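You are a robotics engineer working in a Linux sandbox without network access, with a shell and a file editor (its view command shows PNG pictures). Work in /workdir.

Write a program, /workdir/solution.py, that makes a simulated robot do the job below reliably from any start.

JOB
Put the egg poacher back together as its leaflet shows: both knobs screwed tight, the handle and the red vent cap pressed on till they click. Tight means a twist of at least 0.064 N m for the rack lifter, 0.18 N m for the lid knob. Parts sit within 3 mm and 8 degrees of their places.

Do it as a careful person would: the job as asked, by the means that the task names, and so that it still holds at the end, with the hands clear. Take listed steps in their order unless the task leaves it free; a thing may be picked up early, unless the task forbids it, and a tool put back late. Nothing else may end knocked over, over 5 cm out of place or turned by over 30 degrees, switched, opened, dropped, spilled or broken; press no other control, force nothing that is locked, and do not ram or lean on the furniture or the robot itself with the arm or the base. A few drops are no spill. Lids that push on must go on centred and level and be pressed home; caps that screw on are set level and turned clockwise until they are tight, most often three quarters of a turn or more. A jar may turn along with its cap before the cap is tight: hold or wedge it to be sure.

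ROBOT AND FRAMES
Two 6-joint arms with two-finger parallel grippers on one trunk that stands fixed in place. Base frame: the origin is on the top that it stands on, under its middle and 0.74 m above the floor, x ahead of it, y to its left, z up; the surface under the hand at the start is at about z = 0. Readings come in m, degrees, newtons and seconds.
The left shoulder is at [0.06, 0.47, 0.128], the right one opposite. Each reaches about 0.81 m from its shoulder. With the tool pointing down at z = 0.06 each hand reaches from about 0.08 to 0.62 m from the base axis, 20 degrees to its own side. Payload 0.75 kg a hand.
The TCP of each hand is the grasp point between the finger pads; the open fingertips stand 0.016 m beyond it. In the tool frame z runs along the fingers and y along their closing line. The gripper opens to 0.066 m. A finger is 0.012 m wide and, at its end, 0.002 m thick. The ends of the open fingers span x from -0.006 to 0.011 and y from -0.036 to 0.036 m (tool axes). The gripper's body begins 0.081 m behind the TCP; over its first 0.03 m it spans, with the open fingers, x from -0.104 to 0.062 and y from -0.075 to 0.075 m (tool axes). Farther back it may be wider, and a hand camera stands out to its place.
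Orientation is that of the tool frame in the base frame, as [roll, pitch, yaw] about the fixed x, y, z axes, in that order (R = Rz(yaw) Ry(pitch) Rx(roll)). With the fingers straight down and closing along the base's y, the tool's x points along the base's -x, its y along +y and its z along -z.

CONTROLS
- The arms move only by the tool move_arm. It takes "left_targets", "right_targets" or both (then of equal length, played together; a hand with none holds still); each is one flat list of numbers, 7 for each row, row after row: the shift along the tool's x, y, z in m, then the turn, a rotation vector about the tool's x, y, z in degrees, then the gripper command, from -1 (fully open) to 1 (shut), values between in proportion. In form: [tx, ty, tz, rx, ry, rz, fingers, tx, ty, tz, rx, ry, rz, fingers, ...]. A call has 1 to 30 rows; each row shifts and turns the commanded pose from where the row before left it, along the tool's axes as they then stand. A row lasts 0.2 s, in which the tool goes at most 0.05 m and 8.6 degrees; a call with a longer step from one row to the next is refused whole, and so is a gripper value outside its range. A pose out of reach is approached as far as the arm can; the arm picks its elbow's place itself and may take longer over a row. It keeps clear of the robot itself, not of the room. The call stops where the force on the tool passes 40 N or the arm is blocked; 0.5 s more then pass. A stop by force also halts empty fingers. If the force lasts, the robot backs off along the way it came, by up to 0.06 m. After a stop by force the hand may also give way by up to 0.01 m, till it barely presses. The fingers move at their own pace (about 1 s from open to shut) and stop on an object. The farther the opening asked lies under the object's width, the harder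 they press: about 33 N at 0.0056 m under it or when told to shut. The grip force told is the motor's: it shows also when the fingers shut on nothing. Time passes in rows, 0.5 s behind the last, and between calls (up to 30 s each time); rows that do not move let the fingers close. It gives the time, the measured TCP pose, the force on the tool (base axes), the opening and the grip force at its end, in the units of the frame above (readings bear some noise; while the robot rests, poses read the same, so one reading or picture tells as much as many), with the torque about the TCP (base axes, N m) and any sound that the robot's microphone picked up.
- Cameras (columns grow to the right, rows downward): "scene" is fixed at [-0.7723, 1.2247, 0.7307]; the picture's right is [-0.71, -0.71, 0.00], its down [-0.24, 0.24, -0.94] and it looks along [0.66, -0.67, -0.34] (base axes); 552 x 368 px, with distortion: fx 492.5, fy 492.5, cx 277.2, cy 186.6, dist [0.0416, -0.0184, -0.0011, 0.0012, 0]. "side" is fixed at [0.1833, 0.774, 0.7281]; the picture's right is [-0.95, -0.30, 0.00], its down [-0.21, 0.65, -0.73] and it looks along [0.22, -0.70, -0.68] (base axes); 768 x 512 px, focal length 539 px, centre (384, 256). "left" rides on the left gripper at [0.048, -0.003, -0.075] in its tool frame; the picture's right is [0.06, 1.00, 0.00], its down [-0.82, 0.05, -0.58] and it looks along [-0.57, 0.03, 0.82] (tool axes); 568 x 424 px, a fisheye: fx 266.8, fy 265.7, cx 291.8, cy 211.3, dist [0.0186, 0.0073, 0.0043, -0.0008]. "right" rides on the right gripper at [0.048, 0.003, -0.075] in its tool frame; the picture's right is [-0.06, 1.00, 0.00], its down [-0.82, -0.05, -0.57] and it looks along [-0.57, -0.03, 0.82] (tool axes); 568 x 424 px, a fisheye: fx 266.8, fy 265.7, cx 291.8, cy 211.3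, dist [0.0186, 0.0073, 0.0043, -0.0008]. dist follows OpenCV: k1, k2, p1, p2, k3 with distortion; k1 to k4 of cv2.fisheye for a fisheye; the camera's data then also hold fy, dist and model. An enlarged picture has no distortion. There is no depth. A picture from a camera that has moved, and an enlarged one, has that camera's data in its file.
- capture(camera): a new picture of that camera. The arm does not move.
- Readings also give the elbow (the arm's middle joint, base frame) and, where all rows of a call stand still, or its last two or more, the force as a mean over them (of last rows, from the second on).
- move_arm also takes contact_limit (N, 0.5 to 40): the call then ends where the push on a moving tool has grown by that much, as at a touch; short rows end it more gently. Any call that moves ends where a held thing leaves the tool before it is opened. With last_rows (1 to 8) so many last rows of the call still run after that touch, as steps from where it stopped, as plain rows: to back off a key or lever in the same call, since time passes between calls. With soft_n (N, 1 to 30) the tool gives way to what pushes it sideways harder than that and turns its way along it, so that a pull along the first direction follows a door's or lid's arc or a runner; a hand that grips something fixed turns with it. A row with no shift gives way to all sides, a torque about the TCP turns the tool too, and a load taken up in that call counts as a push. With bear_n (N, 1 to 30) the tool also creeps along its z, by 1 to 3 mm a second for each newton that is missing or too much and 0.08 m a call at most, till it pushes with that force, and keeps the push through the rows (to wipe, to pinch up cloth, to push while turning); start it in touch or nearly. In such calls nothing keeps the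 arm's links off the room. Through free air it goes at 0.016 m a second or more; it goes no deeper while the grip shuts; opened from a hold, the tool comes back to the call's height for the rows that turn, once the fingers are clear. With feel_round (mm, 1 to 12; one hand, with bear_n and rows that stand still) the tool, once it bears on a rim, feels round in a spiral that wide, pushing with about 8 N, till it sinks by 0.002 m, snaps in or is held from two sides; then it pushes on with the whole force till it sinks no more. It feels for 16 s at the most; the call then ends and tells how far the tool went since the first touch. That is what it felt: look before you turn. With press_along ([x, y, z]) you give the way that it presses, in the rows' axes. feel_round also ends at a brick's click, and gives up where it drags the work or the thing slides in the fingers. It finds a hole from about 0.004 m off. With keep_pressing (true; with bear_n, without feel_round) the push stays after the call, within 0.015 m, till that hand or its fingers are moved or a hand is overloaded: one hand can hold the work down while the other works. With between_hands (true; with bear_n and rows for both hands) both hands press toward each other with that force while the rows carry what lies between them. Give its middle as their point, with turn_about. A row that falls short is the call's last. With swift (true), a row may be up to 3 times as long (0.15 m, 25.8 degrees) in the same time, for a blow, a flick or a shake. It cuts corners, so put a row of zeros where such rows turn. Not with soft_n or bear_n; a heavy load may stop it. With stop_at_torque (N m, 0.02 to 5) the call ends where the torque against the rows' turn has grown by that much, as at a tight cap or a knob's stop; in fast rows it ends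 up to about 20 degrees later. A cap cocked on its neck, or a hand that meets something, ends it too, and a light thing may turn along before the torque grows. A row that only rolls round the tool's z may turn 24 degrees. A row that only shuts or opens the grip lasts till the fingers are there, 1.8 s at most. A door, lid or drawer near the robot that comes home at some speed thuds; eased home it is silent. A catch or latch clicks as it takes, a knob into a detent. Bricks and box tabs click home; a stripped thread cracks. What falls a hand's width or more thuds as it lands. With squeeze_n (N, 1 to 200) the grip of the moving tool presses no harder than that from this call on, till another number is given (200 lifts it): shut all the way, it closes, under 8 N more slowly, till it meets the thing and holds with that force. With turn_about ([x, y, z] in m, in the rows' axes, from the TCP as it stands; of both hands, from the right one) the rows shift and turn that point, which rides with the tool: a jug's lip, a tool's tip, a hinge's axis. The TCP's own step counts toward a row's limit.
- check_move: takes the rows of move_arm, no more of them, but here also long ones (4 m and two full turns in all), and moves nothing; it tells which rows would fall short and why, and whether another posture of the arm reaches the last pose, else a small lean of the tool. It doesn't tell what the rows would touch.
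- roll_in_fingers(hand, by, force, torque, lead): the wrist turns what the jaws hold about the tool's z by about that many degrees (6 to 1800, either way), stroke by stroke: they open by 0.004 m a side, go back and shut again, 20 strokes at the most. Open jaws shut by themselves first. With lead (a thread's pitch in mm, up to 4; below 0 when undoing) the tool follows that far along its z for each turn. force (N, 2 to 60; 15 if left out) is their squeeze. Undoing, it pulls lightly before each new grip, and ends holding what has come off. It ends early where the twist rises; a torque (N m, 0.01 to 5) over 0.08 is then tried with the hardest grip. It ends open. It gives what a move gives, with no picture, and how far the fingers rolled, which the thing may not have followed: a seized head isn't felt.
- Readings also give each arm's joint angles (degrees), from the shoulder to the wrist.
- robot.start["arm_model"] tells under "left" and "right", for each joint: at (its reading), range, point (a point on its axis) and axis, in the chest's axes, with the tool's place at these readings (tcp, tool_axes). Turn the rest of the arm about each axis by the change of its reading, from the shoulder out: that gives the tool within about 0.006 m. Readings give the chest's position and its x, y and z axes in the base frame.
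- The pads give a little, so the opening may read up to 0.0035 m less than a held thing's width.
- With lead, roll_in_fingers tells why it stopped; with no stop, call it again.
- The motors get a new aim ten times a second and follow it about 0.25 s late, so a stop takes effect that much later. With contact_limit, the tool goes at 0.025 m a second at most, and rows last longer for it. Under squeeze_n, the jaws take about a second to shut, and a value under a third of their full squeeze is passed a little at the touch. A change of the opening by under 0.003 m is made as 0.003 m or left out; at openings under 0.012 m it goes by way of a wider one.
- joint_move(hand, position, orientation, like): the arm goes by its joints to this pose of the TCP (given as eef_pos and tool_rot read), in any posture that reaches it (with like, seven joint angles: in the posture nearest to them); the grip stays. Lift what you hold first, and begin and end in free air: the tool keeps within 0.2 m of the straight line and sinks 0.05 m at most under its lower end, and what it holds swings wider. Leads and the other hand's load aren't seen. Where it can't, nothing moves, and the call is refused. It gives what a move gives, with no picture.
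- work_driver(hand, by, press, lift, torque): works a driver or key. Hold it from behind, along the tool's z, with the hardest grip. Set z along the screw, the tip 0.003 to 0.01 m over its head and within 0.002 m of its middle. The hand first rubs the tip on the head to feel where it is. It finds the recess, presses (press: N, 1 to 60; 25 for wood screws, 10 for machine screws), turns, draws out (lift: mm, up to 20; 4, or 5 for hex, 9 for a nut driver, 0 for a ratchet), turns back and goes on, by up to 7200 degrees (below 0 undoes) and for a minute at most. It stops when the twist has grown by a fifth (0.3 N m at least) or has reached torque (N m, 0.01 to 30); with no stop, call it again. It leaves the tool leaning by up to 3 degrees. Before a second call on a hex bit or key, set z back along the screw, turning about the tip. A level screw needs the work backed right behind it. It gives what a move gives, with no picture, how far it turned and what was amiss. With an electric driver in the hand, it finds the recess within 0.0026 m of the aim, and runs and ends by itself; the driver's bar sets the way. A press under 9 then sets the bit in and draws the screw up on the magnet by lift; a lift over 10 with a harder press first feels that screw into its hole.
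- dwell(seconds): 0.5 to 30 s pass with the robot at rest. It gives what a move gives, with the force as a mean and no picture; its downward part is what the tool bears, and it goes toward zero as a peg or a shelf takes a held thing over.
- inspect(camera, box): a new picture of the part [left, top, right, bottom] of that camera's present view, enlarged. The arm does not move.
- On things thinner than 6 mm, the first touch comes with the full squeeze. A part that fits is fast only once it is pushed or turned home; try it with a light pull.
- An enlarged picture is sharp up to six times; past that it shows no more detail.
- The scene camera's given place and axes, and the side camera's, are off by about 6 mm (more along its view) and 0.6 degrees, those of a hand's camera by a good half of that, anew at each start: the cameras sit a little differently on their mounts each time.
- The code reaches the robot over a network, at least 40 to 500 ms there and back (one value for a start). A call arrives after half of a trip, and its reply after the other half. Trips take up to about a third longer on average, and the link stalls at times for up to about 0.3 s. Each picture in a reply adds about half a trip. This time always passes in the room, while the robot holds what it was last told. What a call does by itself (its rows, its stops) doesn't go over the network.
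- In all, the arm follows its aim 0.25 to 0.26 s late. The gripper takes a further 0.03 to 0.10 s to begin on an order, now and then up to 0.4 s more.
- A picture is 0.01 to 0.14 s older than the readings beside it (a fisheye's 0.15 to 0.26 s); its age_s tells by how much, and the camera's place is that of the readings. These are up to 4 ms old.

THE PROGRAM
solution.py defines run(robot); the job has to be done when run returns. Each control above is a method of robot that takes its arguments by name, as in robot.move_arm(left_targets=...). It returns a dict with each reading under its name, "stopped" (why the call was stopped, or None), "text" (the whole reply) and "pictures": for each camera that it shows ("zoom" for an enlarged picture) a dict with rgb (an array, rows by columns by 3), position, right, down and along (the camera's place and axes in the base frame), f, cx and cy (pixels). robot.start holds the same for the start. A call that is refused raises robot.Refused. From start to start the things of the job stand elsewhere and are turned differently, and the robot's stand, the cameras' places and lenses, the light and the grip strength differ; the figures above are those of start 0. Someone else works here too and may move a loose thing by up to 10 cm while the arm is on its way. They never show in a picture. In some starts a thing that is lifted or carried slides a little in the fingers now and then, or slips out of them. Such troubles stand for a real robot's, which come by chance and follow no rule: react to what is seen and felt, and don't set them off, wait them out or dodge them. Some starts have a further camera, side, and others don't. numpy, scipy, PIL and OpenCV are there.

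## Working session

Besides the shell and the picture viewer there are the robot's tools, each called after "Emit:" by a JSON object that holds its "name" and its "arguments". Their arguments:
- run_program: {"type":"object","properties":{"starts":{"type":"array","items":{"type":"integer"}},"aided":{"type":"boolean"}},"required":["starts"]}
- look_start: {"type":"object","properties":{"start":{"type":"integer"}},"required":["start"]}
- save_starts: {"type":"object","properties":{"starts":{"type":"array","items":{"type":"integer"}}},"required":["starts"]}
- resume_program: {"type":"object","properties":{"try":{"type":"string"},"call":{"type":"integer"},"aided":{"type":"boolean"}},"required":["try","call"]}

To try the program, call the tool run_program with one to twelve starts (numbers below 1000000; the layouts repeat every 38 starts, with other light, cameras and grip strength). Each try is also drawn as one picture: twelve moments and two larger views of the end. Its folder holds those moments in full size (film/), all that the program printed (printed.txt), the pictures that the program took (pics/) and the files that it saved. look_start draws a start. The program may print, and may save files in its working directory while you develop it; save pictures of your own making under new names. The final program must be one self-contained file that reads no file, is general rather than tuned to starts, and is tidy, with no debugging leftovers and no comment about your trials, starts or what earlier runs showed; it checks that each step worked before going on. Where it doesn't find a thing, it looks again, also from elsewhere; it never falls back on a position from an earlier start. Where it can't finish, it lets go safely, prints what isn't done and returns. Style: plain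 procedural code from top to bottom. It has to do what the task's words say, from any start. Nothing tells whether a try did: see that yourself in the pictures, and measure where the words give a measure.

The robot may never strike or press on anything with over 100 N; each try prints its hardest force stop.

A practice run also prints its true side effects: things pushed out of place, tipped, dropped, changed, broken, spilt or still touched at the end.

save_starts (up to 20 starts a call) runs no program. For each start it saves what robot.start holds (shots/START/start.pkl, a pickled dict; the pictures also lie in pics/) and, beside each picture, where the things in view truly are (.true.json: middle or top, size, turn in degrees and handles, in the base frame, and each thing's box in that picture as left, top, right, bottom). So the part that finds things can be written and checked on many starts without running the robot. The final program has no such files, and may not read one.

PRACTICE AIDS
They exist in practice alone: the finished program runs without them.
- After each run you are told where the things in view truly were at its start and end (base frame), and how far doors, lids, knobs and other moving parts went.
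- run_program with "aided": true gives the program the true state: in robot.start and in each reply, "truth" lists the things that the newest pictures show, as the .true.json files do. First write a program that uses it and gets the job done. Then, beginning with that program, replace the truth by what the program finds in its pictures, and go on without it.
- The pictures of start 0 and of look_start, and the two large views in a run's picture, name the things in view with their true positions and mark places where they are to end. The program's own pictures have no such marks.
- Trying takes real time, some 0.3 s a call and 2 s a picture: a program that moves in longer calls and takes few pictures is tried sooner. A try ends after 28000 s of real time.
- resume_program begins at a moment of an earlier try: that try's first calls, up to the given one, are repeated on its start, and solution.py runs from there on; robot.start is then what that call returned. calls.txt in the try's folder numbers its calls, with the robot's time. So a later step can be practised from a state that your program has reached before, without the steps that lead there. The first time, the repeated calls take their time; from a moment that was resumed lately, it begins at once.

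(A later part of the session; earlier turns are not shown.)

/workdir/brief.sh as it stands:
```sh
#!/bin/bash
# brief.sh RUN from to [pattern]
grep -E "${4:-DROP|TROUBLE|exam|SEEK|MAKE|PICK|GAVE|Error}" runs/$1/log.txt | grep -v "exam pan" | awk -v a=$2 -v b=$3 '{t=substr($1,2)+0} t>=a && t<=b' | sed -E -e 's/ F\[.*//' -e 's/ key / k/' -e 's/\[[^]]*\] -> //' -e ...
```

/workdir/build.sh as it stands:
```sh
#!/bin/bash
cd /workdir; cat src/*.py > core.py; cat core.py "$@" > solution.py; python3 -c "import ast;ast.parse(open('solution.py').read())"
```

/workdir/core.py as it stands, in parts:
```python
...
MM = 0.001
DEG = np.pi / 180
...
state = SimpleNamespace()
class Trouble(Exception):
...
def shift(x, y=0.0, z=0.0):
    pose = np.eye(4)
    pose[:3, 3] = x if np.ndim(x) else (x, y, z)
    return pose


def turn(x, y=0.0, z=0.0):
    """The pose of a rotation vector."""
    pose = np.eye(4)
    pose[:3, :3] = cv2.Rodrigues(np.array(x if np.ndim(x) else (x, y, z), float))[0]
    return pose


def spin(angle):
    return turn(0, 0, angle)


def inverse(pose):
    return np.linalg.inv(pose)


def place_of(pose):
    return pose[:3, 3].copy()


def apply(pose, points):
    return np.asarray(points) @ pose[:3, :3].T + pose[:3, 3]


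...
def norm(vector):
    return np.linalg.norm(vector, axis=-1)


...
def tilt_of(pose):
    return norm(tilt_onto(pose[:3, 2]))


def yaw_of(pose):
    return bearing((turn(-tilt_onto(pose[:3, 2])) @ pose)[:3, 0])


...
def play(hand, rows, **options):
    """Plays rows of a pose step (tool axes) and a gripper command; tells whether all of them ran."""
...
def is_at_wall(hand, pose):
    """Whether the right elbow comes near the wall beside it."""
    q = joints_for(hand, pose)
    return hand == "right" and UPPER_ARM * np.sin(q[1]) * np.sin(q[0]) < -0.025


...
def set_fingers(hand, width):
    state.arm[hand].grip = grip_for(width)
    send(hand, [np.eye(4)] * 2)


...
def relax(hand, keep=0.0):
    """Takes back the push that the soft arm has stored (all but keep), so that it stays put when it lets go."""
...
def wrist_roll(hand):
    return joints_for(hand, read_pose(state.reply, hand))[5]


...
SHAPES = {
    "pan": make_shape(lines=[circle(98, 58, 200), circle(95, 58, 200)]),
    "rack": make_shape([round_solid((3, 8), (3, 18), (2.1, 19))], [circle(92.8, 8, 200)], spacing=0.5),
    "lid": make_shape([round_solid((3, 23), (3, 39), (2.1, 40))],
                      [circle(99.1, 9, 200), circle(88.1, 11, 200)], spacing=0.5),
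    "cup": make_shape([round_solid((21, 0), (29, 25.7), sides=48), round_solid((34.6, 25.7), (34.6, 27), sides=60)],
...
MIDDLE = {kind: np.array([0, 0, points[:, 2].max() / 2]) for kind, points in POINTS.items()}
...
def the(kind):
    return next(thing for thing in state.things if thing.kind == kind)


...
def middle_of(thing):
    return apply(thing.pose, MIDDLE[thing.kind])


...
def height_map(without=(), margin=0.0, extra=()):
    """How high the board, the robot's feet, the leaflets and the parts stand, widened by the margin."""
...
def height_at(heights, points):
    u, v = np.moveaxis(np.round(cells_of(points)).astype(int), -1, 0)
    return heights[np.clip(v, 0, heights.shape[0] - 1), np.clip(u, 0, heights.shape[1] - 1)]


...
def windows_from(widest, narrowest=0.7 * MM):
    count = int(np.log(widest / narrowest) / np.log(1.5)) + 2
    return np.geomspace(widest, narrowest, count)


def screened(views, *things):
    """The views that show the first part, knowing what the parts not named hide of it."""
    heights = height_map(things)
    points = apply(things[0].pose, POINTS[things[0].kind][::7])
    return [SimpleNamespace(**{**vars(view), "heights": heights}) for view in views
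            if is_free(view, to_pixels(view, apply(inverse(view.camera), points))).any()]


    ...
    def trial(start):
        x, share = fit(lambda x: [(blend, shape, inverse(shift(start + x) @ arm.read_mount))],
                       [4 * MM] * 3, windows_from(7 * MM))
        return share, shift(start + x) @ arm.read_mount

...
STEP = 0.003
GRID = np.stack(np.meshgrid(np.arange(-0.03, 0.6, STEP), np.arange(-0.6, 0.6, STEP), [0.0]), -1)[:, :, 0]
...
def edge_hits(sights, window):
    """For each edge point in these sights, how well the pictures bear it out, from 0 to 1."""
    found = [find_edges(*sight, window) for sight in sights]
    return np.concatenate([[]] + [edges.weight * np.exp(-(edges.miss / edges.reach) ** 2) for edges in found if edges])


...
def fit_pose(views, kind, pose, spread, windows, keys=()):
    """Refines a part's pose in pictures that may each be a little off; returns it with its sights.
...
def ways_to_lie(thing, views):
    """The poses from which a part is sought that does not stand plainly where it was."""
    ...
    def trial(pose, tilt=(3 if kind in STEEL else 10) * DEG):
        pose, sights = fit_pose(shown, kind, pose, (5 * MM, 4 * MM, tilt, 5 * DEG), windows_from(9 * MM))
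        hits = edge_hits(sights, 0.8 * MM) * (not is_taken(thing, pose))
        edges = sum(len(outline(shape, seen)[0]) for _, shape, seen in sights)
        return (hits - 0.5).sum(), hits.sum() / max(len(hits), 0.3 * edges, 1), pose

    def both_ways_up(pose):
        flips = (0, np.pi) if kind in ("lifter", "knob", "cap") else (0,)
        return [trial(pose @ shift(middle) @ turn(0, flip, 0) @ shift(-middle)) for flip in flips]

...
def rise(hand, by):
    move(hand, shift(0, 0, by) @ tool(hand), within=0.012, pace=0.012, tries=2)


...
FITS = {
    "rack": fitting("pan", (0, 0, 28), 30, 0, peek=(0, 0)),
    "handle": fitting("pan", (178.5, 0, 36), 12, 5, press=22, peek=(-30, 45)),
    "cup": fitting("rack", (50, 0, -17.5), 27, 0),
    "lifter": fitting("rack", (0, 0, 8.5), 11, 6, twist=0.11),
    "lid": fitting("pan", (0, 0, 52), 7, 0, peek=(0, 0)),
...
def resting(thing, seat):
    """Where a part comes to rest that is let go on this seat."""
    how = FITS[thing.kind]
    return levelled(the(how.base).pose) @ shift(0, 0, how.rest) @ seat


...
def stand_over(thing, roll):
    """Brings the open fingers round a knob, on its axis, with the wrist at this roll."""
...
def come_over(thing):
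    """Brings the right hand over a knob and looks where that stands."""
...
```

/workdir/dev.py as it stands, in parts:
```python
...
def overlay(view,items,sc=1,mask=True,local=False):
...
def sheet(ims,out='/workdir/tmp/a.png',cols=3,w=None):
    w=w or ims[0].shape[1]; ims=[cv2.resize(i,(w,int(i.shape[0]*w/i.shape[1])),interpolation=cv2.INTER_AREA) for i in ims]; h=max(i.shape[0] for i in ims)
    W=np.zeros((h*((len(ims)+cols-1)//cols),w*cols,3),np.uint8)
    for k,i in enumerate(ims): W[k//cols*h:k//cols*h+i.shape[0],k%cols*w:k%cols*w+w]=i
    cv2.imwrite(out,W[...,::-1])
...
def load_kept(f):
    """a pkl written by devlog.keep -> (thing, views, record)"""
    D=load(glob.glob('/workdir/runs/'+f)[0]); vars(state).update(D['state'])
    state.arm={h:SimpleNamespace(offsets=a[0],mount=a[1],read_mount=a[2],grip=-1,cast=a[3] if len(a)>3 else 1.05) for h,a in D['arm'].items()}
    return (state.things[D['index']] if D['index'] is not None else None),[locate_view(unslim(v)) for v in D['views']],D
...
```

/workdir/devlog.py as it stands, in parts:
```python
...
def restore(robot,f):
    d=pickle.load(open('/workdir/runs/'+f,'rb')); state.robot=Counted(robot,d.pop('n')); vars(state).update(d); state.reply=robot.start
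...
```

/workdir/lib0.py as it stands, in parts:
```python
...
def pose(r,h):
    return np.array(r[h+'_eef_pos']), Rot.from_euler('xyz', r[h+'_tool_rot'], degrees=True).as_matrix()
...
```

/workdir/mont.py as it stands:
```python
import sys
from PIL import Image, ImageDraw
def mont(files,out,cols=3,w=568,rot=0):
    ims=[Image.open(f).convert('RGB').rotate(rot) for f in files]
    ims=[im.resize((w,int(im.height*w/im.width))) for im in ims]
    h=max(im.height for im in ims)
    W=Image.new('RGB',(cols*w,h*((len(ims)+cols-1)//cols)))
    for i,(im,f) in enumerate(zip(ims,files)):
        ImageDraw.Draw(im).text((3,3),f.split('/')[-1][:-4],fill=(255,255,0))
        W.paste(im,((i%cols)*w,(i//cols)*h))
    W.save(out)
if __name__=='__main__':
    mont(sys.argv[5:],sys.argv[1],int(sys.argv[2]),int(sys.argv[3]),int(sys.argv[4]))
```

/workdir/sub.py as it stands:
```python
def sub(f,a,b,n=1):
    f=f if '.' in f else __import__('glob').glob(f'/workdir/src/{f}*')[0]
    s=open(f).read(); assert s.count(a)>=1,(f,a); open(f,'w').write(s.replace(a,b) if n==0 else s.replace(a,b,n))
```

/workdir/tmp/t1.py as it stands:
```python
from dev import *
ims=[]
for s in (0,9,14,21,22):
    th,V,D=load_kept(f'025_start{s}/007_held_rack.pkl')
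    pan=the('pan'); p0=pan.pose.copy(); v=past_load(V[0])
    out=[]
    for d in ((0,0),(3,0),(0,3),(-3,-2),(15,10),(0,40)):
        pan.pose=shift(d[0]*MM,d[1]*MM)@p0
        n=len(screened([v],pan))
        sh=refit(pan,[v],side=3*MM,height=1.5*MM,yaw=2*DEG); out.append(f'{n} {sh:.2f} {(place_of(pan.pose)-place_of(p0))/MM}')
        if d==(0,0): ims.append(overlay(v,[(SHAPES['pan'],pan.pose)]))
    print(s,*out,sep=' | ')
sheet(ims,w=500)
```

View /workdir/tmp/a.png

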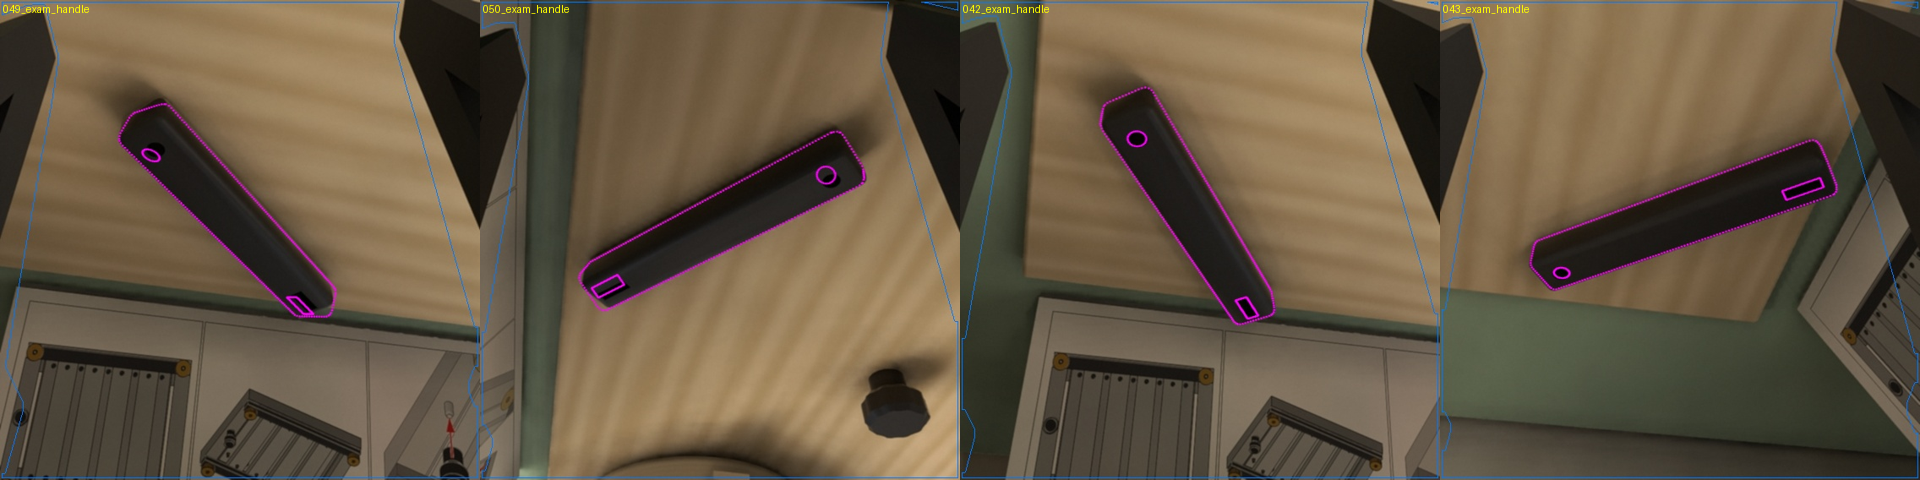

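```bash
cd /workdir && ./brief.sh 041_start24 1380 1900 | tail -22; grep -B2 "TROUBLE the right arm" runs/041_start24/log.txt | cut -c1-250 | head -12; echo; ./brief.sh 041_start20 100 1200 | head -50
```

```text
[1386] DROP lifter t=0.99 [386 -21 95] tilt[-0 0] yaw56
[1389] TROUBLE the lifter slipped out of the fingers [387 -21 121] tilt[ 7 -5] yaw56v
[1420] #142 exam lifter False 0.45 kNone [386 -22 59] tilt[0 0] yaw56 true[ 35 -43 -31] t180
[1439] #145 SEEK lifter [(0.93, [409, 62, 49]), (0.84, [384, 66, 49]), (0.65, [467, 8, 49])]
[1453] #147 exam lifter False 0.28 kNone [408 61 49 ] tilt[-0 0] yaw0 true[ 12 -127 -20] t180
[1470] #149 exam lifter False 0.38 kNone [383 66 48] tilt[-0 -0] yaw0 true[ 37 -131 -20] t180
[1557] #152 SEEK lifter [(0.76, [465, 11, 49]), (0.74, [501, 566, 1]), (0.54, [153, -411, 1])]
[1568] #154 exam lifter False 0.34 kNone [465 10 48] tilt[ 0 -0] yaw-0 true[-44 -76 -20] t180
[1582] #156 exam lifter False 0.52 kNone [501 566 0] tilt[-0 -0] yaw0 true[ -80 -631 28] t180
[1582] TROUBLE the lifter was not found [466 686 119] tilt[ 0 -1] yaw-74v
[1614] #161 exam lifter False 0.29 kNone [386 -22 59] tilt[0 0] yaw56 true[ 35 -43 -31] t180
[1632] #164 SEEK lifter [(0.98, [363, 337, 12]), (0.82, [367, -120, 72]), (0.72, [158, -413, 0])]
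[1645] #166 exam lifter False 0.54 kNone [ 366 -120 71] tilt[-0 -0] yaw0 true[ 54 55 -43] t180
[1730] #169 SEEK lifter [(0.74, [467, 5, 49]), (0.66, [161, -502, 0]), (0, [110, -373, 0])]
[1741] #171 exam lifter False 0.33 kNone [466 5 48] tilt[-0 0] yaw0 true[-46 -70 -20] t180
[1750] TROUBLE the right arm was stopped: stopped in row 9 (right hand): the force on the tool passed its limit at 40 N (the readings are from after the stop); the comman
[1775] TROUBLE the right arm was stopped: stopped in row 27 (right hand): the force on the tool passed its limit at 40 N (the readings are from after the stop); the comma
[1799] TROUBLE the right arm was stopped: stopped in row 27 (right hand): the force on the tool passed its limit at 40 N (the readings are from after the stop); the comma
[1804] GAVE UP fitting the lifter could not be done
[1741] #171 exam lifter False 0.33 key None [0. 0. 0.] -> [466.7   5.   48.5] tilt[-0.  0.] yaw0.5 true[-46 -70 -20] t180
   call 1217 {} | stopped in row 9 (right hand): the force on the tool passed its limit at 40 N (the readings are from after the stop)
[1750] TROUBLE the right arm was stopped: stopped in row 9 (right hand): the force on the tool passed its limit at 40 N (the readings are from after the stop); the commanded pose is now the measured one [ 256.3 -582.2  162.3] tilt[ 2.  -2.6] yaw87.1v
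[1766] #174 exam pan True 0.88 key 0.61 [0.6 1.3 0.6] -> [387.  -18.2  13.7] tilt[-0.1  0.3] yaw-91.9 true[ -1 -19  -2] t0
   call 1231 {} | stopped in row 27 (right hand): the force on the tool passed its limit at 40 N (the readings are from after the stop)
[1775] TROUBLE the right arm was stopped: stopped in row 27 (right hand): the force on the tool passed its limit at 40 N (the readings are from after the stop); the commanded pose is now the measured one [ 273.5 -588.9  132.7] tilt[ 3.1 -0.6] yaw58.9
[1791] #177 exam pan True 0.88 key 0.57 [-0.1  0.2  0.1] -> [386.9 -18.   13.8] tilt[-0.1  0.2] yaw-92.1 true[ -1 -19  -2] t0
   call 1245 {} | stopped in row 27 (right hand): the force on the tool passed its limit at 40 N (the readings are from after the stop)
[1799] TROUBLE the right arm was stopped: stopped in row 27 (right hand): the force on the tool passed its limit at 40 N (the readings are from after the stop); the commanded pose is now the measured one [ 271.4 -589.   130.5] tilt[ 3.  -0.6] yaw58.2

[135] #4 exam rack True 0.81 k0.74 [ 284 -245 13] tilt[-0 -0] yaw0 true[-9 -4 -1] t0
[135] PICK rack right cost 3 w0.006 [ 284 -246 40] tilt[ 14 -14] yaw45v
[167] DROP rack t=0.08 [ 300 -228 101] tilt[ 0 -1] yaw-0
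[170] TROUBLE the rack slipped out of the fingers [ 298 -228 130] tilt[ 14 -15] yaw44v
[197] #11 exam rack True 0.80 k0.83 [ 300 -226 14 ] tilt[-0 -0] yaw-0 true[-10 -4 -2] t0
[197] PICK rack right cost 3 w0.006 [ 300 -227 40] tilt[ 13 -14] yaw44v
[205] TROUBLE the rack is no longer where it was [ 300 -223 89] tilt[ 14 -14] yaw44v
[234] #17 exam rack False 0.19 kNone [ 300 -226 14 ] tilt[-0 -0] yaw-0 true[-36 -89 -2] t0
[256] #20 SEEK rack [(1, [274, -313, 14]), (0.69, [445, -61, 13]), (0.69, [300, -342, 12])]
[269] #22 exam rack True 0.80 k0.82 [ 274 -311 14 ] tilt[-0 -0] yaw-0 true[-10 -5 -1] t0
[269] PICK rack right cost 3 w0.006 [ 274 -311 40] tilt[19 -5] yaw75v
[372] #33 exam knob True 0.95 kNone [ 429 -163 14] tilt[0 0] yaw2 true[-10 -2 -2] t0
[372] MAKE WAY knob 0
[372] PICK knob right cost 0 w0.037 [ 432 -161 45] tilt[0 0] yaw32v
[479] #41 exam handle True 0.94 k0.95 [ 417 -293 14] tilt[0 0] yaw-96 true[-12 -3 -2] t0
[479] PICK handle right cost 0 w0.024 [ 424 -233 34] tilt[0 0] yaw83v
[514] DROP handle t=1.00 [ 380 -208 99] tilt[ 0 -0] yaw-92
[517] TROUBLE the handle slipped out of the fingers [ 383 -148 114] tilt[-0 0] yaw87v
[548] #48 exam handle True 0.90 k0.87 [ 379 -206 37] tilt[17 -2] yaw-92 true[-9 -3 -2] t18
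[548] PICK handle right cost 1 w0.024 [ 380 -154 74] tilt[17 -2] yaw88v
[645] #55 exam rack True 0.84 k0.76 [386 -34 41] tilt[-0 -0] yaw-3 true[-11 -4 -1] t0
[661] #57 exam cup True 0.88 k0.83 [246 12 11] tilt[-0 -0] yaw-8 true[-11 -3 1] t0
[661] PICK cup right cost 6 w0.006 [213 3 49] tilt[ 4 -12] yaw111v
[696] DROP cup t=0.41 [322 -16 93] tilt[-0 1] yaw-27
[699] TROUBLE the cup slipped out of the fingers [291 -15 125] tilt[ 0 -13] yaw96v
[730] #64 exam cup True 0.87 k0.77 [324 -13 49 ] tilt[ 0 -0] yaw-28 true[-10 -3 0] t0
[730] PICK cup right cost 0 w0.003 [354 -25 98 ] tilt[ 0 -0] yaw61v
[816] #73 exam cup True 0.89 k0.72 [245 111 11] tilt[ 0 -0] yaw23 true[-10 0 1] t0
[816] PICK cup right cost 7 w0.006 [246 77 50 ] tilt[12 1] yaw-171v
[858] DROP cup t=0.60 [330 5 85] tilt[-3 10] yaw-72
[861] TROUBLE the cup slipped out of the fingers [306 7 123] tilt[-2 -4] yaw91v
[892] #80 exam cup True 0.67 k0.82 [334 6 43] tilt[ 9 39] yaw-68 true[-10 -3 0] t41
[892] PICK cup right cost 9 w0.006 [332 -10 91] tilt[14 27 ] yaw109v
[928] TROUBLE the rack is no longer where it was [305 -64 126] tilt[-5 -9] yaw42v
[976] #89 exam cup True 0.84 k0.72 [ 243 -166 12] tilt[ 0 -0] yaw-105 true[-11 -4 0] t0
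[976] PICK cup right cost 2 w0.003 [ 238 -198 61] tilt[ 0 -0] yaw-15v
[1052] #98 exam cup True 0.90 k0.84 [341 -75 25] tilt[-0 -0] yaw-137 true[-11 -3 0] t0
[1066] #100 exam rack True 0.86 k0.85 [379 -40 41] tilt[-0 -0] yaw-3 true[-10 -3 -1] t0
[1081] #102 exam cup True 0.90 k0.75 [220 246 12] tilt[ 0 -0] yaw-137 true[-9 0 0] t0
[1081] PICK cup left cost 7 w0.006 [253 239 50] tilt[ 4 12] yaw72v
[1119] DROP cup t=0.95 [410 8 90] tilt[-0 1] yaw49
[1122] TROUBLE the cup slipped out of the fingers [376 11 125] tilt[ -2 -10] yaw-103v
[1154] #109 exam cup True 0.79 k0.73 [410 4 36] tilt[24 11] yaw59 true[-9 -2 -1] t27
[1154] PICK cup right cost 9 w0.006 [384 -17 74] tilt[27 -1] yaw101v
[1196] TROUBLE the rack is no longer where it was [382 -30 116] tilt[ -3 -12] yaw86v
```

```bash
cd /workdir && ls runs/041_start24/*trouble* | tail -3; python3 mont.py tmp/a.png 3 600 0 $(ls runs/041_start24/*trouble* | tail -2) start0/pics/000_side.png; cat tmp/wall.py | head -20
```

```text
runs/041_start24/172_trouble.jpg
runs/041_start24/175_trouble.jpg
runs/041_start24/178_trouble.jpg
from dev import *
p=shift(.2791,-.3173,.1255)@turn(-1.1*DEG,-20.5*DEG,0)@spin(-2.3*DEG)@DOWN
q=joints_for('right',p); print(q/DEG, (SHOULDER['right']+UPPER_ARM*(np.sin(q[1])*heading(q[0])+np.cos(q[1])*UP))/MM)
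for s in range(0,28):
    try: S=load(f'shots/{s}/start.pkl')
    except: continue
    b=[t for t in truths(s) if 'board' in t['name']][0]
    lf=[t for t in truths(s) if 'leaflet' in t['name']]
    print(s,b['centre'],b['yaw'],np.round(S['pictures']['scene']['position'],3),[ (t['name'][:6],t['centre'][:2]) for t in lf][:3])
for st in SURVEY:
    q=joints_for('right',survey_pose('right',*st)); print(st,q/DEG,UPPER_ARM*np.sin(q[1])*np.sin(q[0])/MM)
```

View /workdir/tmp/a.png

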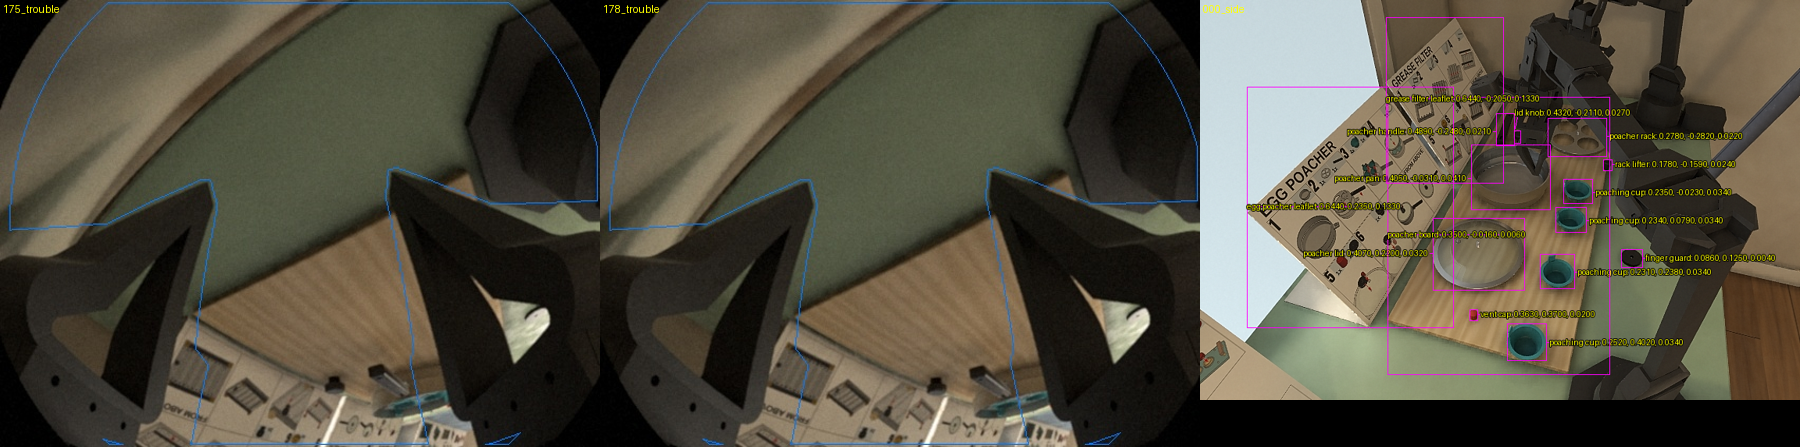

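```bash
cd /workdir && grep -c leant runs/040*/log.txt; ./py - <<'EOF'
from sub import sub
sub('45','''    score, found = np.max(scores, 0) * (height_at(height_map(state.things, 8 * MM), GRID) < 0.02), []''','''    score, found = np.max(scores, 0) * (height_at(height_map(state.things, 0.02), GRID) < 0.02), []''')
sub('45','''np.arange(-0.03, 0.6, STEP), np.arange(-0.6, 0.6, STEP)''','''np.arange(-0.03, 0.6, STEP), np.arange(-0.52, 0.58, STEP)''')
sub('45','''    if tilt_of(pose) < 15 * DEG:''','''    if tilt_of(pose) < 35 * DEG:''')
sub('45','''    turns = [np.zeros(3)] + [tilt''','''    if kind in ("rack", "lid"):
        poses.append(shift(place_of(resting(thing, FITS[kind].seat))) @ spin(yaw_of(thing.pose)))
    turns = [np.zeros(3)] + [tilt''')
sub('50','''    if span > 0.601 or is_at_wall(hand, pose):''','''    if span > 0.601 or is_at_wall(hand, pose) or not -0.52 < pose[1, 3] < 0.62:''')
EOF
./build.sh; timeout 560 ./py tmp/exam.py ex8 '041_start15/01[1]_exam_rack.pkl' '041_start25/0*_exam_handle.pkl' '041_start2[04]/*_exam_cup.pkl' '041_start20/*_exam_handle.pkl' '040_start1[39]/*exam*.pkl' 2>&1 | tail -50
```

```text
runs/040_start12/log.txt:0
runs/040_start13/log.txt:0
runs/040_start19/log.txt:0
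runs/040_start3/log.txt:0
none 040_start19/051_exam_cup sh0.05 k-1.00 ye-0 e[12 73  3] tilt0/0 guess[12 73  3] 2s
good 041_start20/048_exam_handle sh0.90 k0.87 ye-0 e[-9 -3 -2] tilt18/18 guess[-11   0  -6] 0s
good 041_start20/080_exam_cup sh0.67 k0.82 ye-7 e[-10  -3   0] tilt41/41 guess[  0   0 -24] 2s
good 041_start20/109_exam_cup sh0.79 k0.73 ye-3 e[-9 -2 -1] tilt27/27 guess[ -3 -15 -17] 3s
WRONG 041_start24/048_exam_cup sh0.68 k0.57 ye121 e[  3   0 -10] tilt148/33 guess[-30 -18 -23] 3s
WRONG 041_start24/059_exam_cup sh0.75 k0.34 ye76 e[ 2  0 -8] tilt138/42 guess[ 2 30 -6] 3s
good 041_start24/065_exam_cup sh0.81 k0.87 ye9 e[-1 -4 -1] tilt41/42 guess[ 3  3 -7] 3s
good 041_start24/112_exam_cup sh0.83 k0.79 ye1 e[ 6  0 -1] tilt20/21 guess[6 1 8] 0s
good 041_start24/119_exam_cup sh0.56 k0.70 ye6 e[ 1 -2  1] tilt40/40 guess[ -4 -12 -11] 2s
85 total time 64.39524579048157
pan False 9 share [0.85 0.85 0.94] key [0.25 0.39 0.66] yaw [0.2 0.2 0.2 0.5 0.6]
rack False 3 share [0.71 0.72 0.78] key [0.75 0.79 0.91] yaw [-0.1 -0.1  0.2  0.2  0.2]
rack True 6 share [0.74 0.77 0.84] key [0.57 0.58 0.7 ] yaw [-0.4 -0.1  0.6  1.2  1.4]
lid False 2 share [0.83 0.84 0.87] key [0.8  0.81 0.84] yaw [0.4 0.4 0.5 0.5 0.5]
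lid True 3 share [0.89 0.89 0.92] key [0.71 0.71 0.73] yaw [-0.3 -0.2  0.1  0.3  0.3]
cup False 31 share [0.71 0.82 0.89] key [0.64 0.66 0.73] yaw [-2.1 -1.3  0.6  2.3  3.2]
handle False 8 share [0.7  0.7  0.77] key [0.93 0.93 0.94] yaw [-0.2 -0.1  0.1  0.2  0.2]
handle True 6 share [0.84 0.86 0.9 ] key [0.9  0.9  0.91] yaw [-0.2 -0.1  0.2  0.5  0.5]
lifter False 2 share [0.93 0.93 0.94] key [1. 1. 1.] yaw [0. 0. 0. 0. 0.]
knob False 2 share [0.92 0.93 0.93] key [1. 1. 1.] yaw [0. 0. 0. 0. 0.]
guard False 2 share [0.97 0.97 0.97] key [1. 1. 1.] yaw [0. 0. 0. 0. 0.]
cap False 2 share [0.98 0.98 0.99] key [1. 1. 1.] yaw [0. 0. 0. 0. 0.]
```

```bash
cd /workdir && cat > tmp/t.py <<'E'
from dev import *
import core as C
for f in ['041_start24/048_exam_cup.pkl','041_start24/059_exam_cup.pkl']:
    thing,views,D=load_kept(f); shown=screened(views,thing); R=[]
    T=min([t for t in D['truth'] if t['name'].endswith('cup')],key=lambda t:norm(np.array(t['centre'])-middle_of(thing)))
    for p in [thing.pose]+ways_to_lie(thing,views):
        pose,s=fit_pose(shown,'cup',p,(5*MM,4*MM,10*DEG,5*DEG),windows_from(9*MM)); h=edge_hits(s,.8*MM)
        R.append(((h-.5).sum(),h.mean() if len(h) else 0,len(h),tilt_of(pose)/DEG,(np.array(T['centre'])-apply(pose,MIDDLE['cup']))/MM,pose))
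    R.sort(key=first,reverse=True)
    print(f,T['tilt'])
    for r in R[:6]+[r for r in R if r[3]<90][:3]: print('  %.0f %.2f %d tilt %.0f'%r[:4],r[4].round())
    ims=[overlay(v,[(SHAPES['cup'],R[0][5])]) for v in views]; globals().setdefault('A',[]).extend(ims)
sheet(A,cols=4,w=450)
E
./py tmp/t.py
```

```text
041_start24/048_exam_cup.pkl 33
  -52 0.31 279 tilt 149 [  6.   1. -15.]
  -55 0.31 297 tilt 167 [  1.  -5. -12.]
  -57 0.30 279 tilt 133 [  1.  -4. -12.]
  -57 0.31 296 tilt 162 [  3.  -0. -16.]
  -60 0.30 299 tilt 163 [  2.  -0. -16.]
  -61 0.29 298 tilt 164 [  2.  -5. -14.]
  -81 0.33 488 tilt 41 [  3.  -5. -13.]
  -82 0.34 500 tilt 36 [  2.  -5. -14.]
  -85 0.33 506 tilt 59 [  3.  -2. -19.]
041_start24/059_exam_cup.pkl 42
  57 0.75 227 tilt 138 [ 2.  0. -8.]
  -24 0.43 333 tilt 96 [ 2. -2. -5.]
  -39 0.35 254 tilt 140 [ 1.  1. -8.]
  -40 0.37 297 tilt 151 [  4.   2. -14.]
  -50 0.40 478 tilt 47 [ 1. -3. -8.]
  -58 0.31 312 tilt 169 [-3. -5. -5.]
  -50 0.40 478 tilt 47 [ 1. -3. -8.]
  -60 0.37 468 tilt 56 [  2.  -4. -11.]
  -72 0.35 486 tilt 20 [ 2. -0. -8.]
```

View /workdir/tmp/a.png

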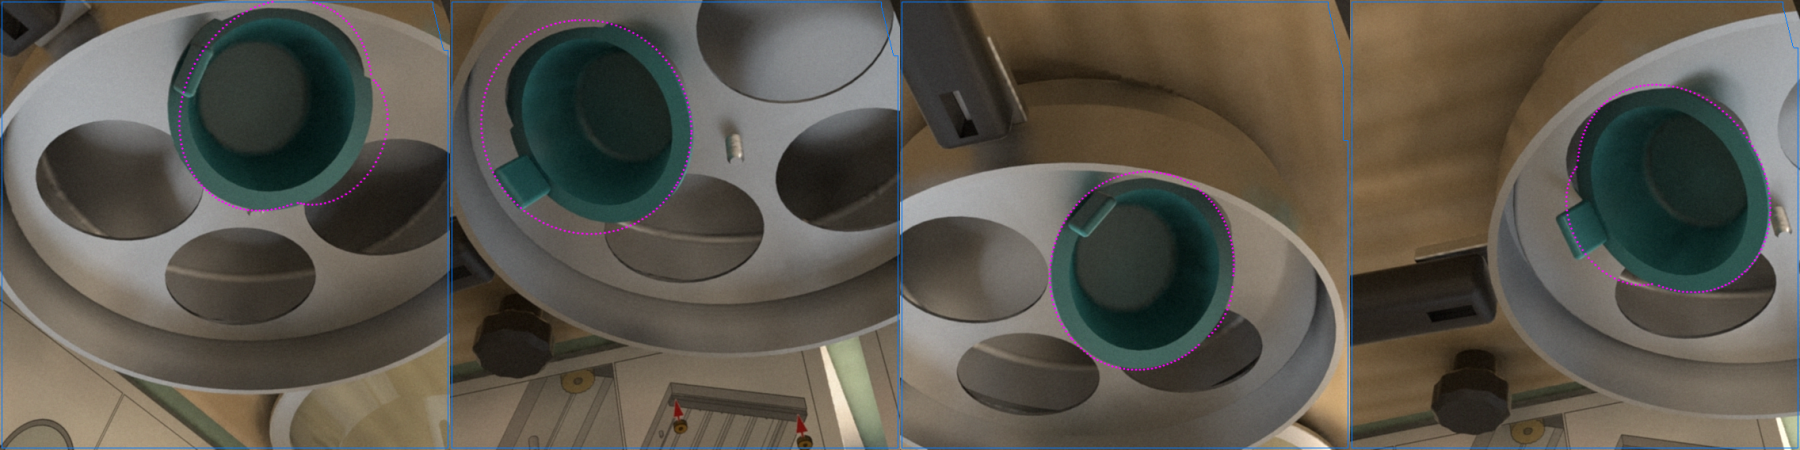

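```bash
cd /workdir && ./py - <<'EOF'
from sub import sub
sub('45','''        flips = (0, np.pi) if kind in ("lifter", "knob", "cap") else (0,)
        return [trial(pose @ shift(middle) @ turn(0, flip, 0) @ shift(-middle)) for flip in flips]
''','''        flips = (0, np.pi) if kind in ("lifter", "knob", "cap", "cup") else (0,)
        about = shift(0, 0, 0.0263) if kind == "cup" else shift(middle)
        return [trial(pose @ about @ turn(0, flip, 0) @ inverse(about)) for flip in flips]
''')
sub('45','''        for _, _, pose in sorted(trials, key=first)[-3:]:
            trials += both_ways_up(pose)
''','''        for count in (3, 2):
            for _, _, pose in sorted(trials, key=first)[-count:]:
                trials += both_ways_up(pose)
''')
EOF
./build.sh; timeout 570 ./py tmp/exam.py ex8 '041_start*/*_exam_cup.pkl' '034_start*/*_exam_cup.pkl' 2>&1 | grep -v "^good" | tail -30
cat > tmp/tight.py <<'E'

def run(robot):
    restore(robot,f'{RUN}/cp_{CP}.pkl'); hand='right'; thing=the(KIND)
    def T(tag):
        tr={t['name'].split()[-1]:t for t in state.robot.r.capture(camera='scene')['truth']}
        print(tag,f"roll {wrist_roll(hand)/DEG:.1f} Tz {state.reply['right_torque'][2]} Fz {state.reply['right_wrist_force'][2]}",*[f"{k} {tr[k]['yaw']}" for k in (KIND,FITS[KIND].base) if k in tr])
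    come_over(thing); stand_over(thing,0); set_fingers(hand,0); T('grip')
    for k in range(14):
        play(hand,[(spin(-1.5*DEG),1)]*2,bear_n=15); T(k)
    relax(hand); set_fingers(hand,0.06); rise(hand,0.04)
E
(cat tmp/tight.py; echo "RUN,CP,KIND='040_start19',9,'knob'") > tmp/t1.py; ./build.sh devlog.py tmp/t1.py; grep CHECKP runs/040_start19/log.txt | tr '\n' ' '
```

```text
none 034_start20/120_exam_cup sh0.22 k-1.00 ye-3 e[59 52  0] tilt0/0 guess[59 52  0] 2s
112 total time 170.96057271957397
cup False 72 share [0.81 0.87 0.9 ] key [0.61 0.68 0.76] yaw [-2.6 -2.1 -0.1  1.9  3.2]
[112] CHECKPOINT 1 call 44 [205] CHECKPOINT 2 call 111 [358] CHECKPOINT 3 call 222 [799] CHECKPOINT 4 call 521 [1042] CHECKPOINT 5 call 660 [1133] CHECKPOINT 6 call 724 [1222] CHECKPOINT 7 call 788 [1312] CHECKPOINT 8 call 856 [1565] CHECKPOINT 9 call 1018 
```

Emit:
{"name": "resume_program", "arguments": {"try": "040_start19", "call": 1018, "aided": true}}

```text
start 19: the program ran to its end; ended at 1613 s after 45 calls; force stops 0; side effects: none; picture: runs/042_start19/film.png
truly, at the start (base frame, m): poacher pan middle [0.409, -0.012, 0.041], turned -90.0 degrees; poacher rack middle [0.279, -0.261, 0.022], turned -90.0 degrees; poaching cup middle [0.179, 0.308, 0.034], turned -155.0 degrees; poaching cup middle [0.239, 0.202, 0.034], turned -125.0 degrees; poaching cup middle [0.239, 0.1, 0.034], turned -65.0 degrees; poaching cup middle [0.239, -0.002, 0.034], turned -100.0 degrees; poacher lid middle [0.414, 0.239, 0.032], turned -90.0 degrees; finger guard middle [0.103, 0.093, 0.004], turned -160.0 degrees; rack lifter middle [0.242, -0.123, 0.024], turned -78.0 degrees; lid knob middle [0.426, -0.241, 0.027], turned 96.0 degrees; vent cap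 middle [0.312, 0.439, 0.02], turned 46.0 degrees; poacher handle middle [0.484, -0.271, 0.021], turned -90.0 degrees; poacher board middle [0.354, 0.004, 0.006], turned -90.0 degrees; grease filter leaflet middle [0.644, -0.205, 0.133], turned -90.0 degrees; egg poacher leaflet middle [0.644, 0.235, 0.133], turned -90.0 degrees
truly, at the end (base frame, m): poacher pan middle [0.38, -0.043, 0.041], turned -95.0 degrees; poacher rack middle [0.38, -0.025, 0.05], turned -96.0 degrees; poaching cup middle [0.348, 0.012, 0.047], turned 42.0 degrees; poaching cup middle [0.419, 0.007, 0.047], turned -46.0 degrees; poaching cup middle [0.34, -0.059, 0.047], turned 128.0 degrees; poaching cup middle [0.414, -0.066, 0.047], turned -141.0 degrees; poacher lid middle [0.381, -0.025, 0.084], turned -94.0 degrees; finger guard middle [0.38, -0.025, 0.09], turned 166.0 degrees; rack lifter middle [0.38, -0.025, 0.061], turned -84.0 degrees; lid knob middle [0.381, -0.025, 0.109], turned 147.0 degrees; vent cap middle [0.427, -0.028, 0.096], turned -64.0 degrees; poacher handle middle [0.365, -0.205, 0.057], turned -95.0 degrees; poacher board middle [0.354, 0.004, 0.006], turned -90.0 degrees; grease filter leaflet middle [0.644, -0.205, 0.133], turned -90.0 degrees; egg poacher leaflet middle [0.644, 0.235, 0.133], turned -90.0 degrees
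grip roll -1.9 Tz 0.0 Fz 2.1 knob 104.0 lid -95.0
0 roll -3.5 Tz -0.31 Fz 13.4 knob 106.0 lid -94.0
1 roll -6.7 Tz -0.32 Fz 15.8 knob 109.0 lid -94.0
2 roll -9.9 Tz -0.23 Fz 16.2 knob 112.0 lid -94.0
3 roll -13.0 Tz -0.25 Fz 17.4 knob 115.0 lid -94.0
4 roll -16.4 Tz -0.18 Fz 20.8 knob 119.0 lid -94.0
5 roll -19.2 Tz -0.13 Fz 21.0 knob 121.0 lid -94.0
6 roll -22.3 Tz -0.18 Fz 7.4 knob 125.0 lid -94.0
7 roll -25.6 Tz -0.08 Fz 24.0 knob 128.0 lid -94.0
8 roll -28.5 Tz -0.06 Fz 23.1 knob 131.0 lid -94.0
9 roll -31.8 Tz -0.09 Fz 19.4 knob 134.0 lid -94.0
10 roll -34.7 Tz -0.08 Fz 23.1 knob 137.0 lid -94.0
11 roll -37.8 Tz -0.06 Fz 24.8 knob 140.0 lid -94.0
12 roll -41.0 Tz -0.06 Fz 18.9 knob 143.0 lid -94.0
13 roll -43.5 Tz -0.03 Fz 21.2 knob 146.0 lid -94.0
```

```bash
cd /workdir && (cat tmp/tight.py; echo "RUN,CP,KIND='040_start19',5,'lifter'") > tmp/t1.py; ./build.sh devlog.py tmp/t1.py; grep stroke runs/040_start19/log.txt | sed -E 's/tilt.*F\[/F[/' | cut -c1-170
```

```text
[912]   stroke False from [379.3 -28.3  81.8] -126 [381.3 -28.7  87.1] F[3.8, 4.9, 3.9] T[-0.32, 0.14, 0.02] w0.0343 
[926]   stroke False from [379.6 -28.7  79.7] -126 [379.1 -29.4  79.8] F[2.1, 3.1, 2.0] T[-0.29, 0.21, -0.01] w0.0343 
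[939]   stroke False from [380.3 -28.1  78.6] -125 [380.7 -28.6  79.1] F[-6.2, -8.9, -1.2] T[0.02, -0.07, -0.02] w0.0343 
[947]   stroke False from [380.7 -28.6  79.1] -125 [381.3 -28.4  82.6] F[-6.0, -7.2, -0.3] T[-0.14, 0.02, 0.03] w0.0343 
[960]   stroke False from [381.2 -28.8  78.8] -125 [379.7 -29.1  80.5] F[-3.7, -5.3, 0.1] T[0.04, 0.01, 0.0] w0.0339 
[973]   stroke False from [380.6 -27.9  77.7] -124 [379.8 -29.1  76.9] F[-5.2, -7.4, -0.2] T[-0.05, 0.09, -0.02] w0.0339 
[980]   stroke False from [379.8 -29.1  76.9] -124 [380.5 -29.2  81.7] F[-5.4, -8.2, 0.9] T[-0.12, 0.03, 0.01] w0.0339 
[993]   stroke False from [380.4 -28.8  75.7] -124 [379.2 -29.2  74.2] F[-4.8, -7.5, 0.5] T[0.01, -0.02, -0.02] w0.0343 
[1002]   stroke True from [379.9 -28.3  75.1] 86 [382.3 -28.1  74.8] F[-4.9, -7.1, -1.7] T[0.22, -0.23, 0.01] w0.0343 
[1014]   stroke True from [380.  -29.3  74.7] -22 [380.7 -27.8  75. ] F[-5.5, -6.0, -2.5] T[0.24, -0.24, -0.02] w0.0343 
[1408]   stroke False from [382.2 -30.3 125.9] -127 [382.6 -30.5 132.1] F[-6.0, -7.6, -1.1] T[0.07, 0.06, -0.01] w0.05 
[1419]   stroke False from [382.  -30.9 127.1] -127 [382.  -30.6 129.4] F[-11.8, -15.5, -5.0] T[0.23, -0.26, -0.03] w0.05 
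[1432]   stroke False from [382.5 -30.1 122.7] -127 [382.1 -31.2 124. ] F[-7.5, -9.9, -3.1] T[0.08, -0.12, -0.02] w0.05 
[1440]   stroke False from [382.5 -30.7 124.5] -127 [382.9 -30.8 127.4] F[-7.4, -9.0, -2.1] T[0.06, -0.09, -0.02] w0.0504 
[1452]   stroke True from [382.  -30.2 122.9] 83 [383.8 -29.3 121.3] F[-3.7, -4.2, -2.1] T[0.15, -0.17, -0.04] w0.05 
[1465]   stroke True from [383.  -30.2 123.2] -26 [383.8 -29.5 122.1] F[-5.1, -5.5, -2.2] T[0.21, -0.21, -0.03] w0.05 
[1537]   stroke True from [384.4 -29.  122.9] -29 [383.8 -27.6 122.8] F[-4.1, -5.4, -2.9] T[0.21, -0.19, 0.0] w0.0504 
```

Emit:
{"name": "resume_program", "arguments": {"try": "040_start19", "call": 660, "aided": true}}

```text
start 19: the program ran to its end; ended at 1095 s after 49 calls; force stops 0; side effects: none; picture: runs/043_start19/film.png
truly, at the start (base frame, m): poacher pan middle [0.409, -0.012, 0.041], turned -90.0 degrees; poacher rack middle [0.279, -0.261, 0.022], turned -90.0 degrees; poaching cup middle [0.179, 0.308, 0.034], turned -155.0 degrees; poaching cup middle [0.239, 0.202, 0.034], turned -125.0 degrees; poaching cup middle [0.239, 0.1, 0.034], turned -65.0 degrees; poaching cup middle [0.239, -0.002, 0.034], turned -100.0 degrees; poacher lid middle [0.414, 0.239, 0.032], turned -90.0 degrees; finger guard middle [0.103, 0.093, 0.004], turned -160.0 degrees; rack lifter middle [0.242, -0.123, 0.024], turned -78.0 degrees; lid knob middle [0.426, -0.241, 0.027], turned 96.0 degrees; vent cap middle [0.312, 0.439, 0.02], turned 46.0 degrees; poacher handle middle [0.484, -0.271, 0.021], turned -90.0 degrees; poacher board middle [0.354, 0.004, 0.006], turned -90.0 degrees; grease filter leaflet middle [0.644, -0.205, 0.133], turned -90.0 degrees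; egg poacher leaflet middle [0.644, 0.235, 0.133], turned -90.0 degrees
truly, at the end (base frame, m): poacher pan middle [0.378, -0.041, 0.041], turned -94.0 degrees; poacher rack middle [0.379, -0.023, 0.05], turned -94.0 degrees; poaching cup middle [0.345, 0.014, 0.047], turned 43.0 degrees; poaching cup middle [0.416, 0.011, 0.047], turned -45.0 degrees; poaching cup middle [0.339, -0.057, 0.047], turned 129.0 degrees; poaching cup middle [0.413, -0.063, 0.047], turned -140.0 degrees; poacher lid middle [0.414, 0.239, 0.032], turned -90.0 degrees; finger guard middle [0.103, 0.093, 0.004], turned -160.0 degrees; rack lifter middle [0.379, -0.023, 0.061], turned -41.0 degrees; lid knob middle [0.426, -0.241, 0.027], turned 96.0 degrees; vent cap middle [0.312, 0.439, 0.02], turned 46.0 degrees; poacher handle middle [0.367, -0.204, 0.057], turned -94.0 degrees; poacher board middle [0.354, 0.004, 0.006], turned -90.0 degrees; grease filter leaflet middle [0.644, -0.205, 0.133], turned -90.0 degrees; egg poacher leaflet middle [0.644, 0.235, 0.133], turned -90.0 degrees
grip roll -2.1 Tz 0.0 Fz 0.6 lifter -83.0 rack -95.0
0 roll -4.4 Tz -0.16 Fz 14.6 lifter -80.0 rack -95.0
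1 roll -7.3 Tz -0.11 Fz 20.8 lifter -78.0 rack -94.0
2 roll -10.5 Tz -0.13 Fz 21.5 lifter -74.0 rack -94.0
3 roll -13.4 Tz -0.15 Fz 12.9 lifter -71.0 rack -94.0
4 roll -16.5 Tz -0.12 Fz 21.4 lifter -68.0 rack -94.0
5 roll -19.7 Tz -0.12 Fz 13.2 lifter -65.0 rack -94.0
6 roll -22.7 Tz -0.09 Fz 23.5 lifter -62.0 rack -94.0
7 roll -25.7 Tz -0.08 Fz 20.4 lifter -59.0 rack -94.0
8 roll -28.4 Tz -0.04 Fz 17.0 lifter -56.0 rack -94.0
9 roll -31.6 Tz -0.02 Fz 20.5 lifter -53.0 rack -94.0
10 roll -34.7 Tz -0.07 Fz 17.9 lifter -50.0 rack -94.0
11 roll -37.5 Tz -0.05 Fz 21.0 lifter -47.0 rack -94.0
12 roll -40.8 Tz 0.0 Fz 21.0 lifter -44.0 rack -94.0
13 roll -44.0 Tz -0.07 Fz 12.4 lifter -41.0 rack -94.0
```

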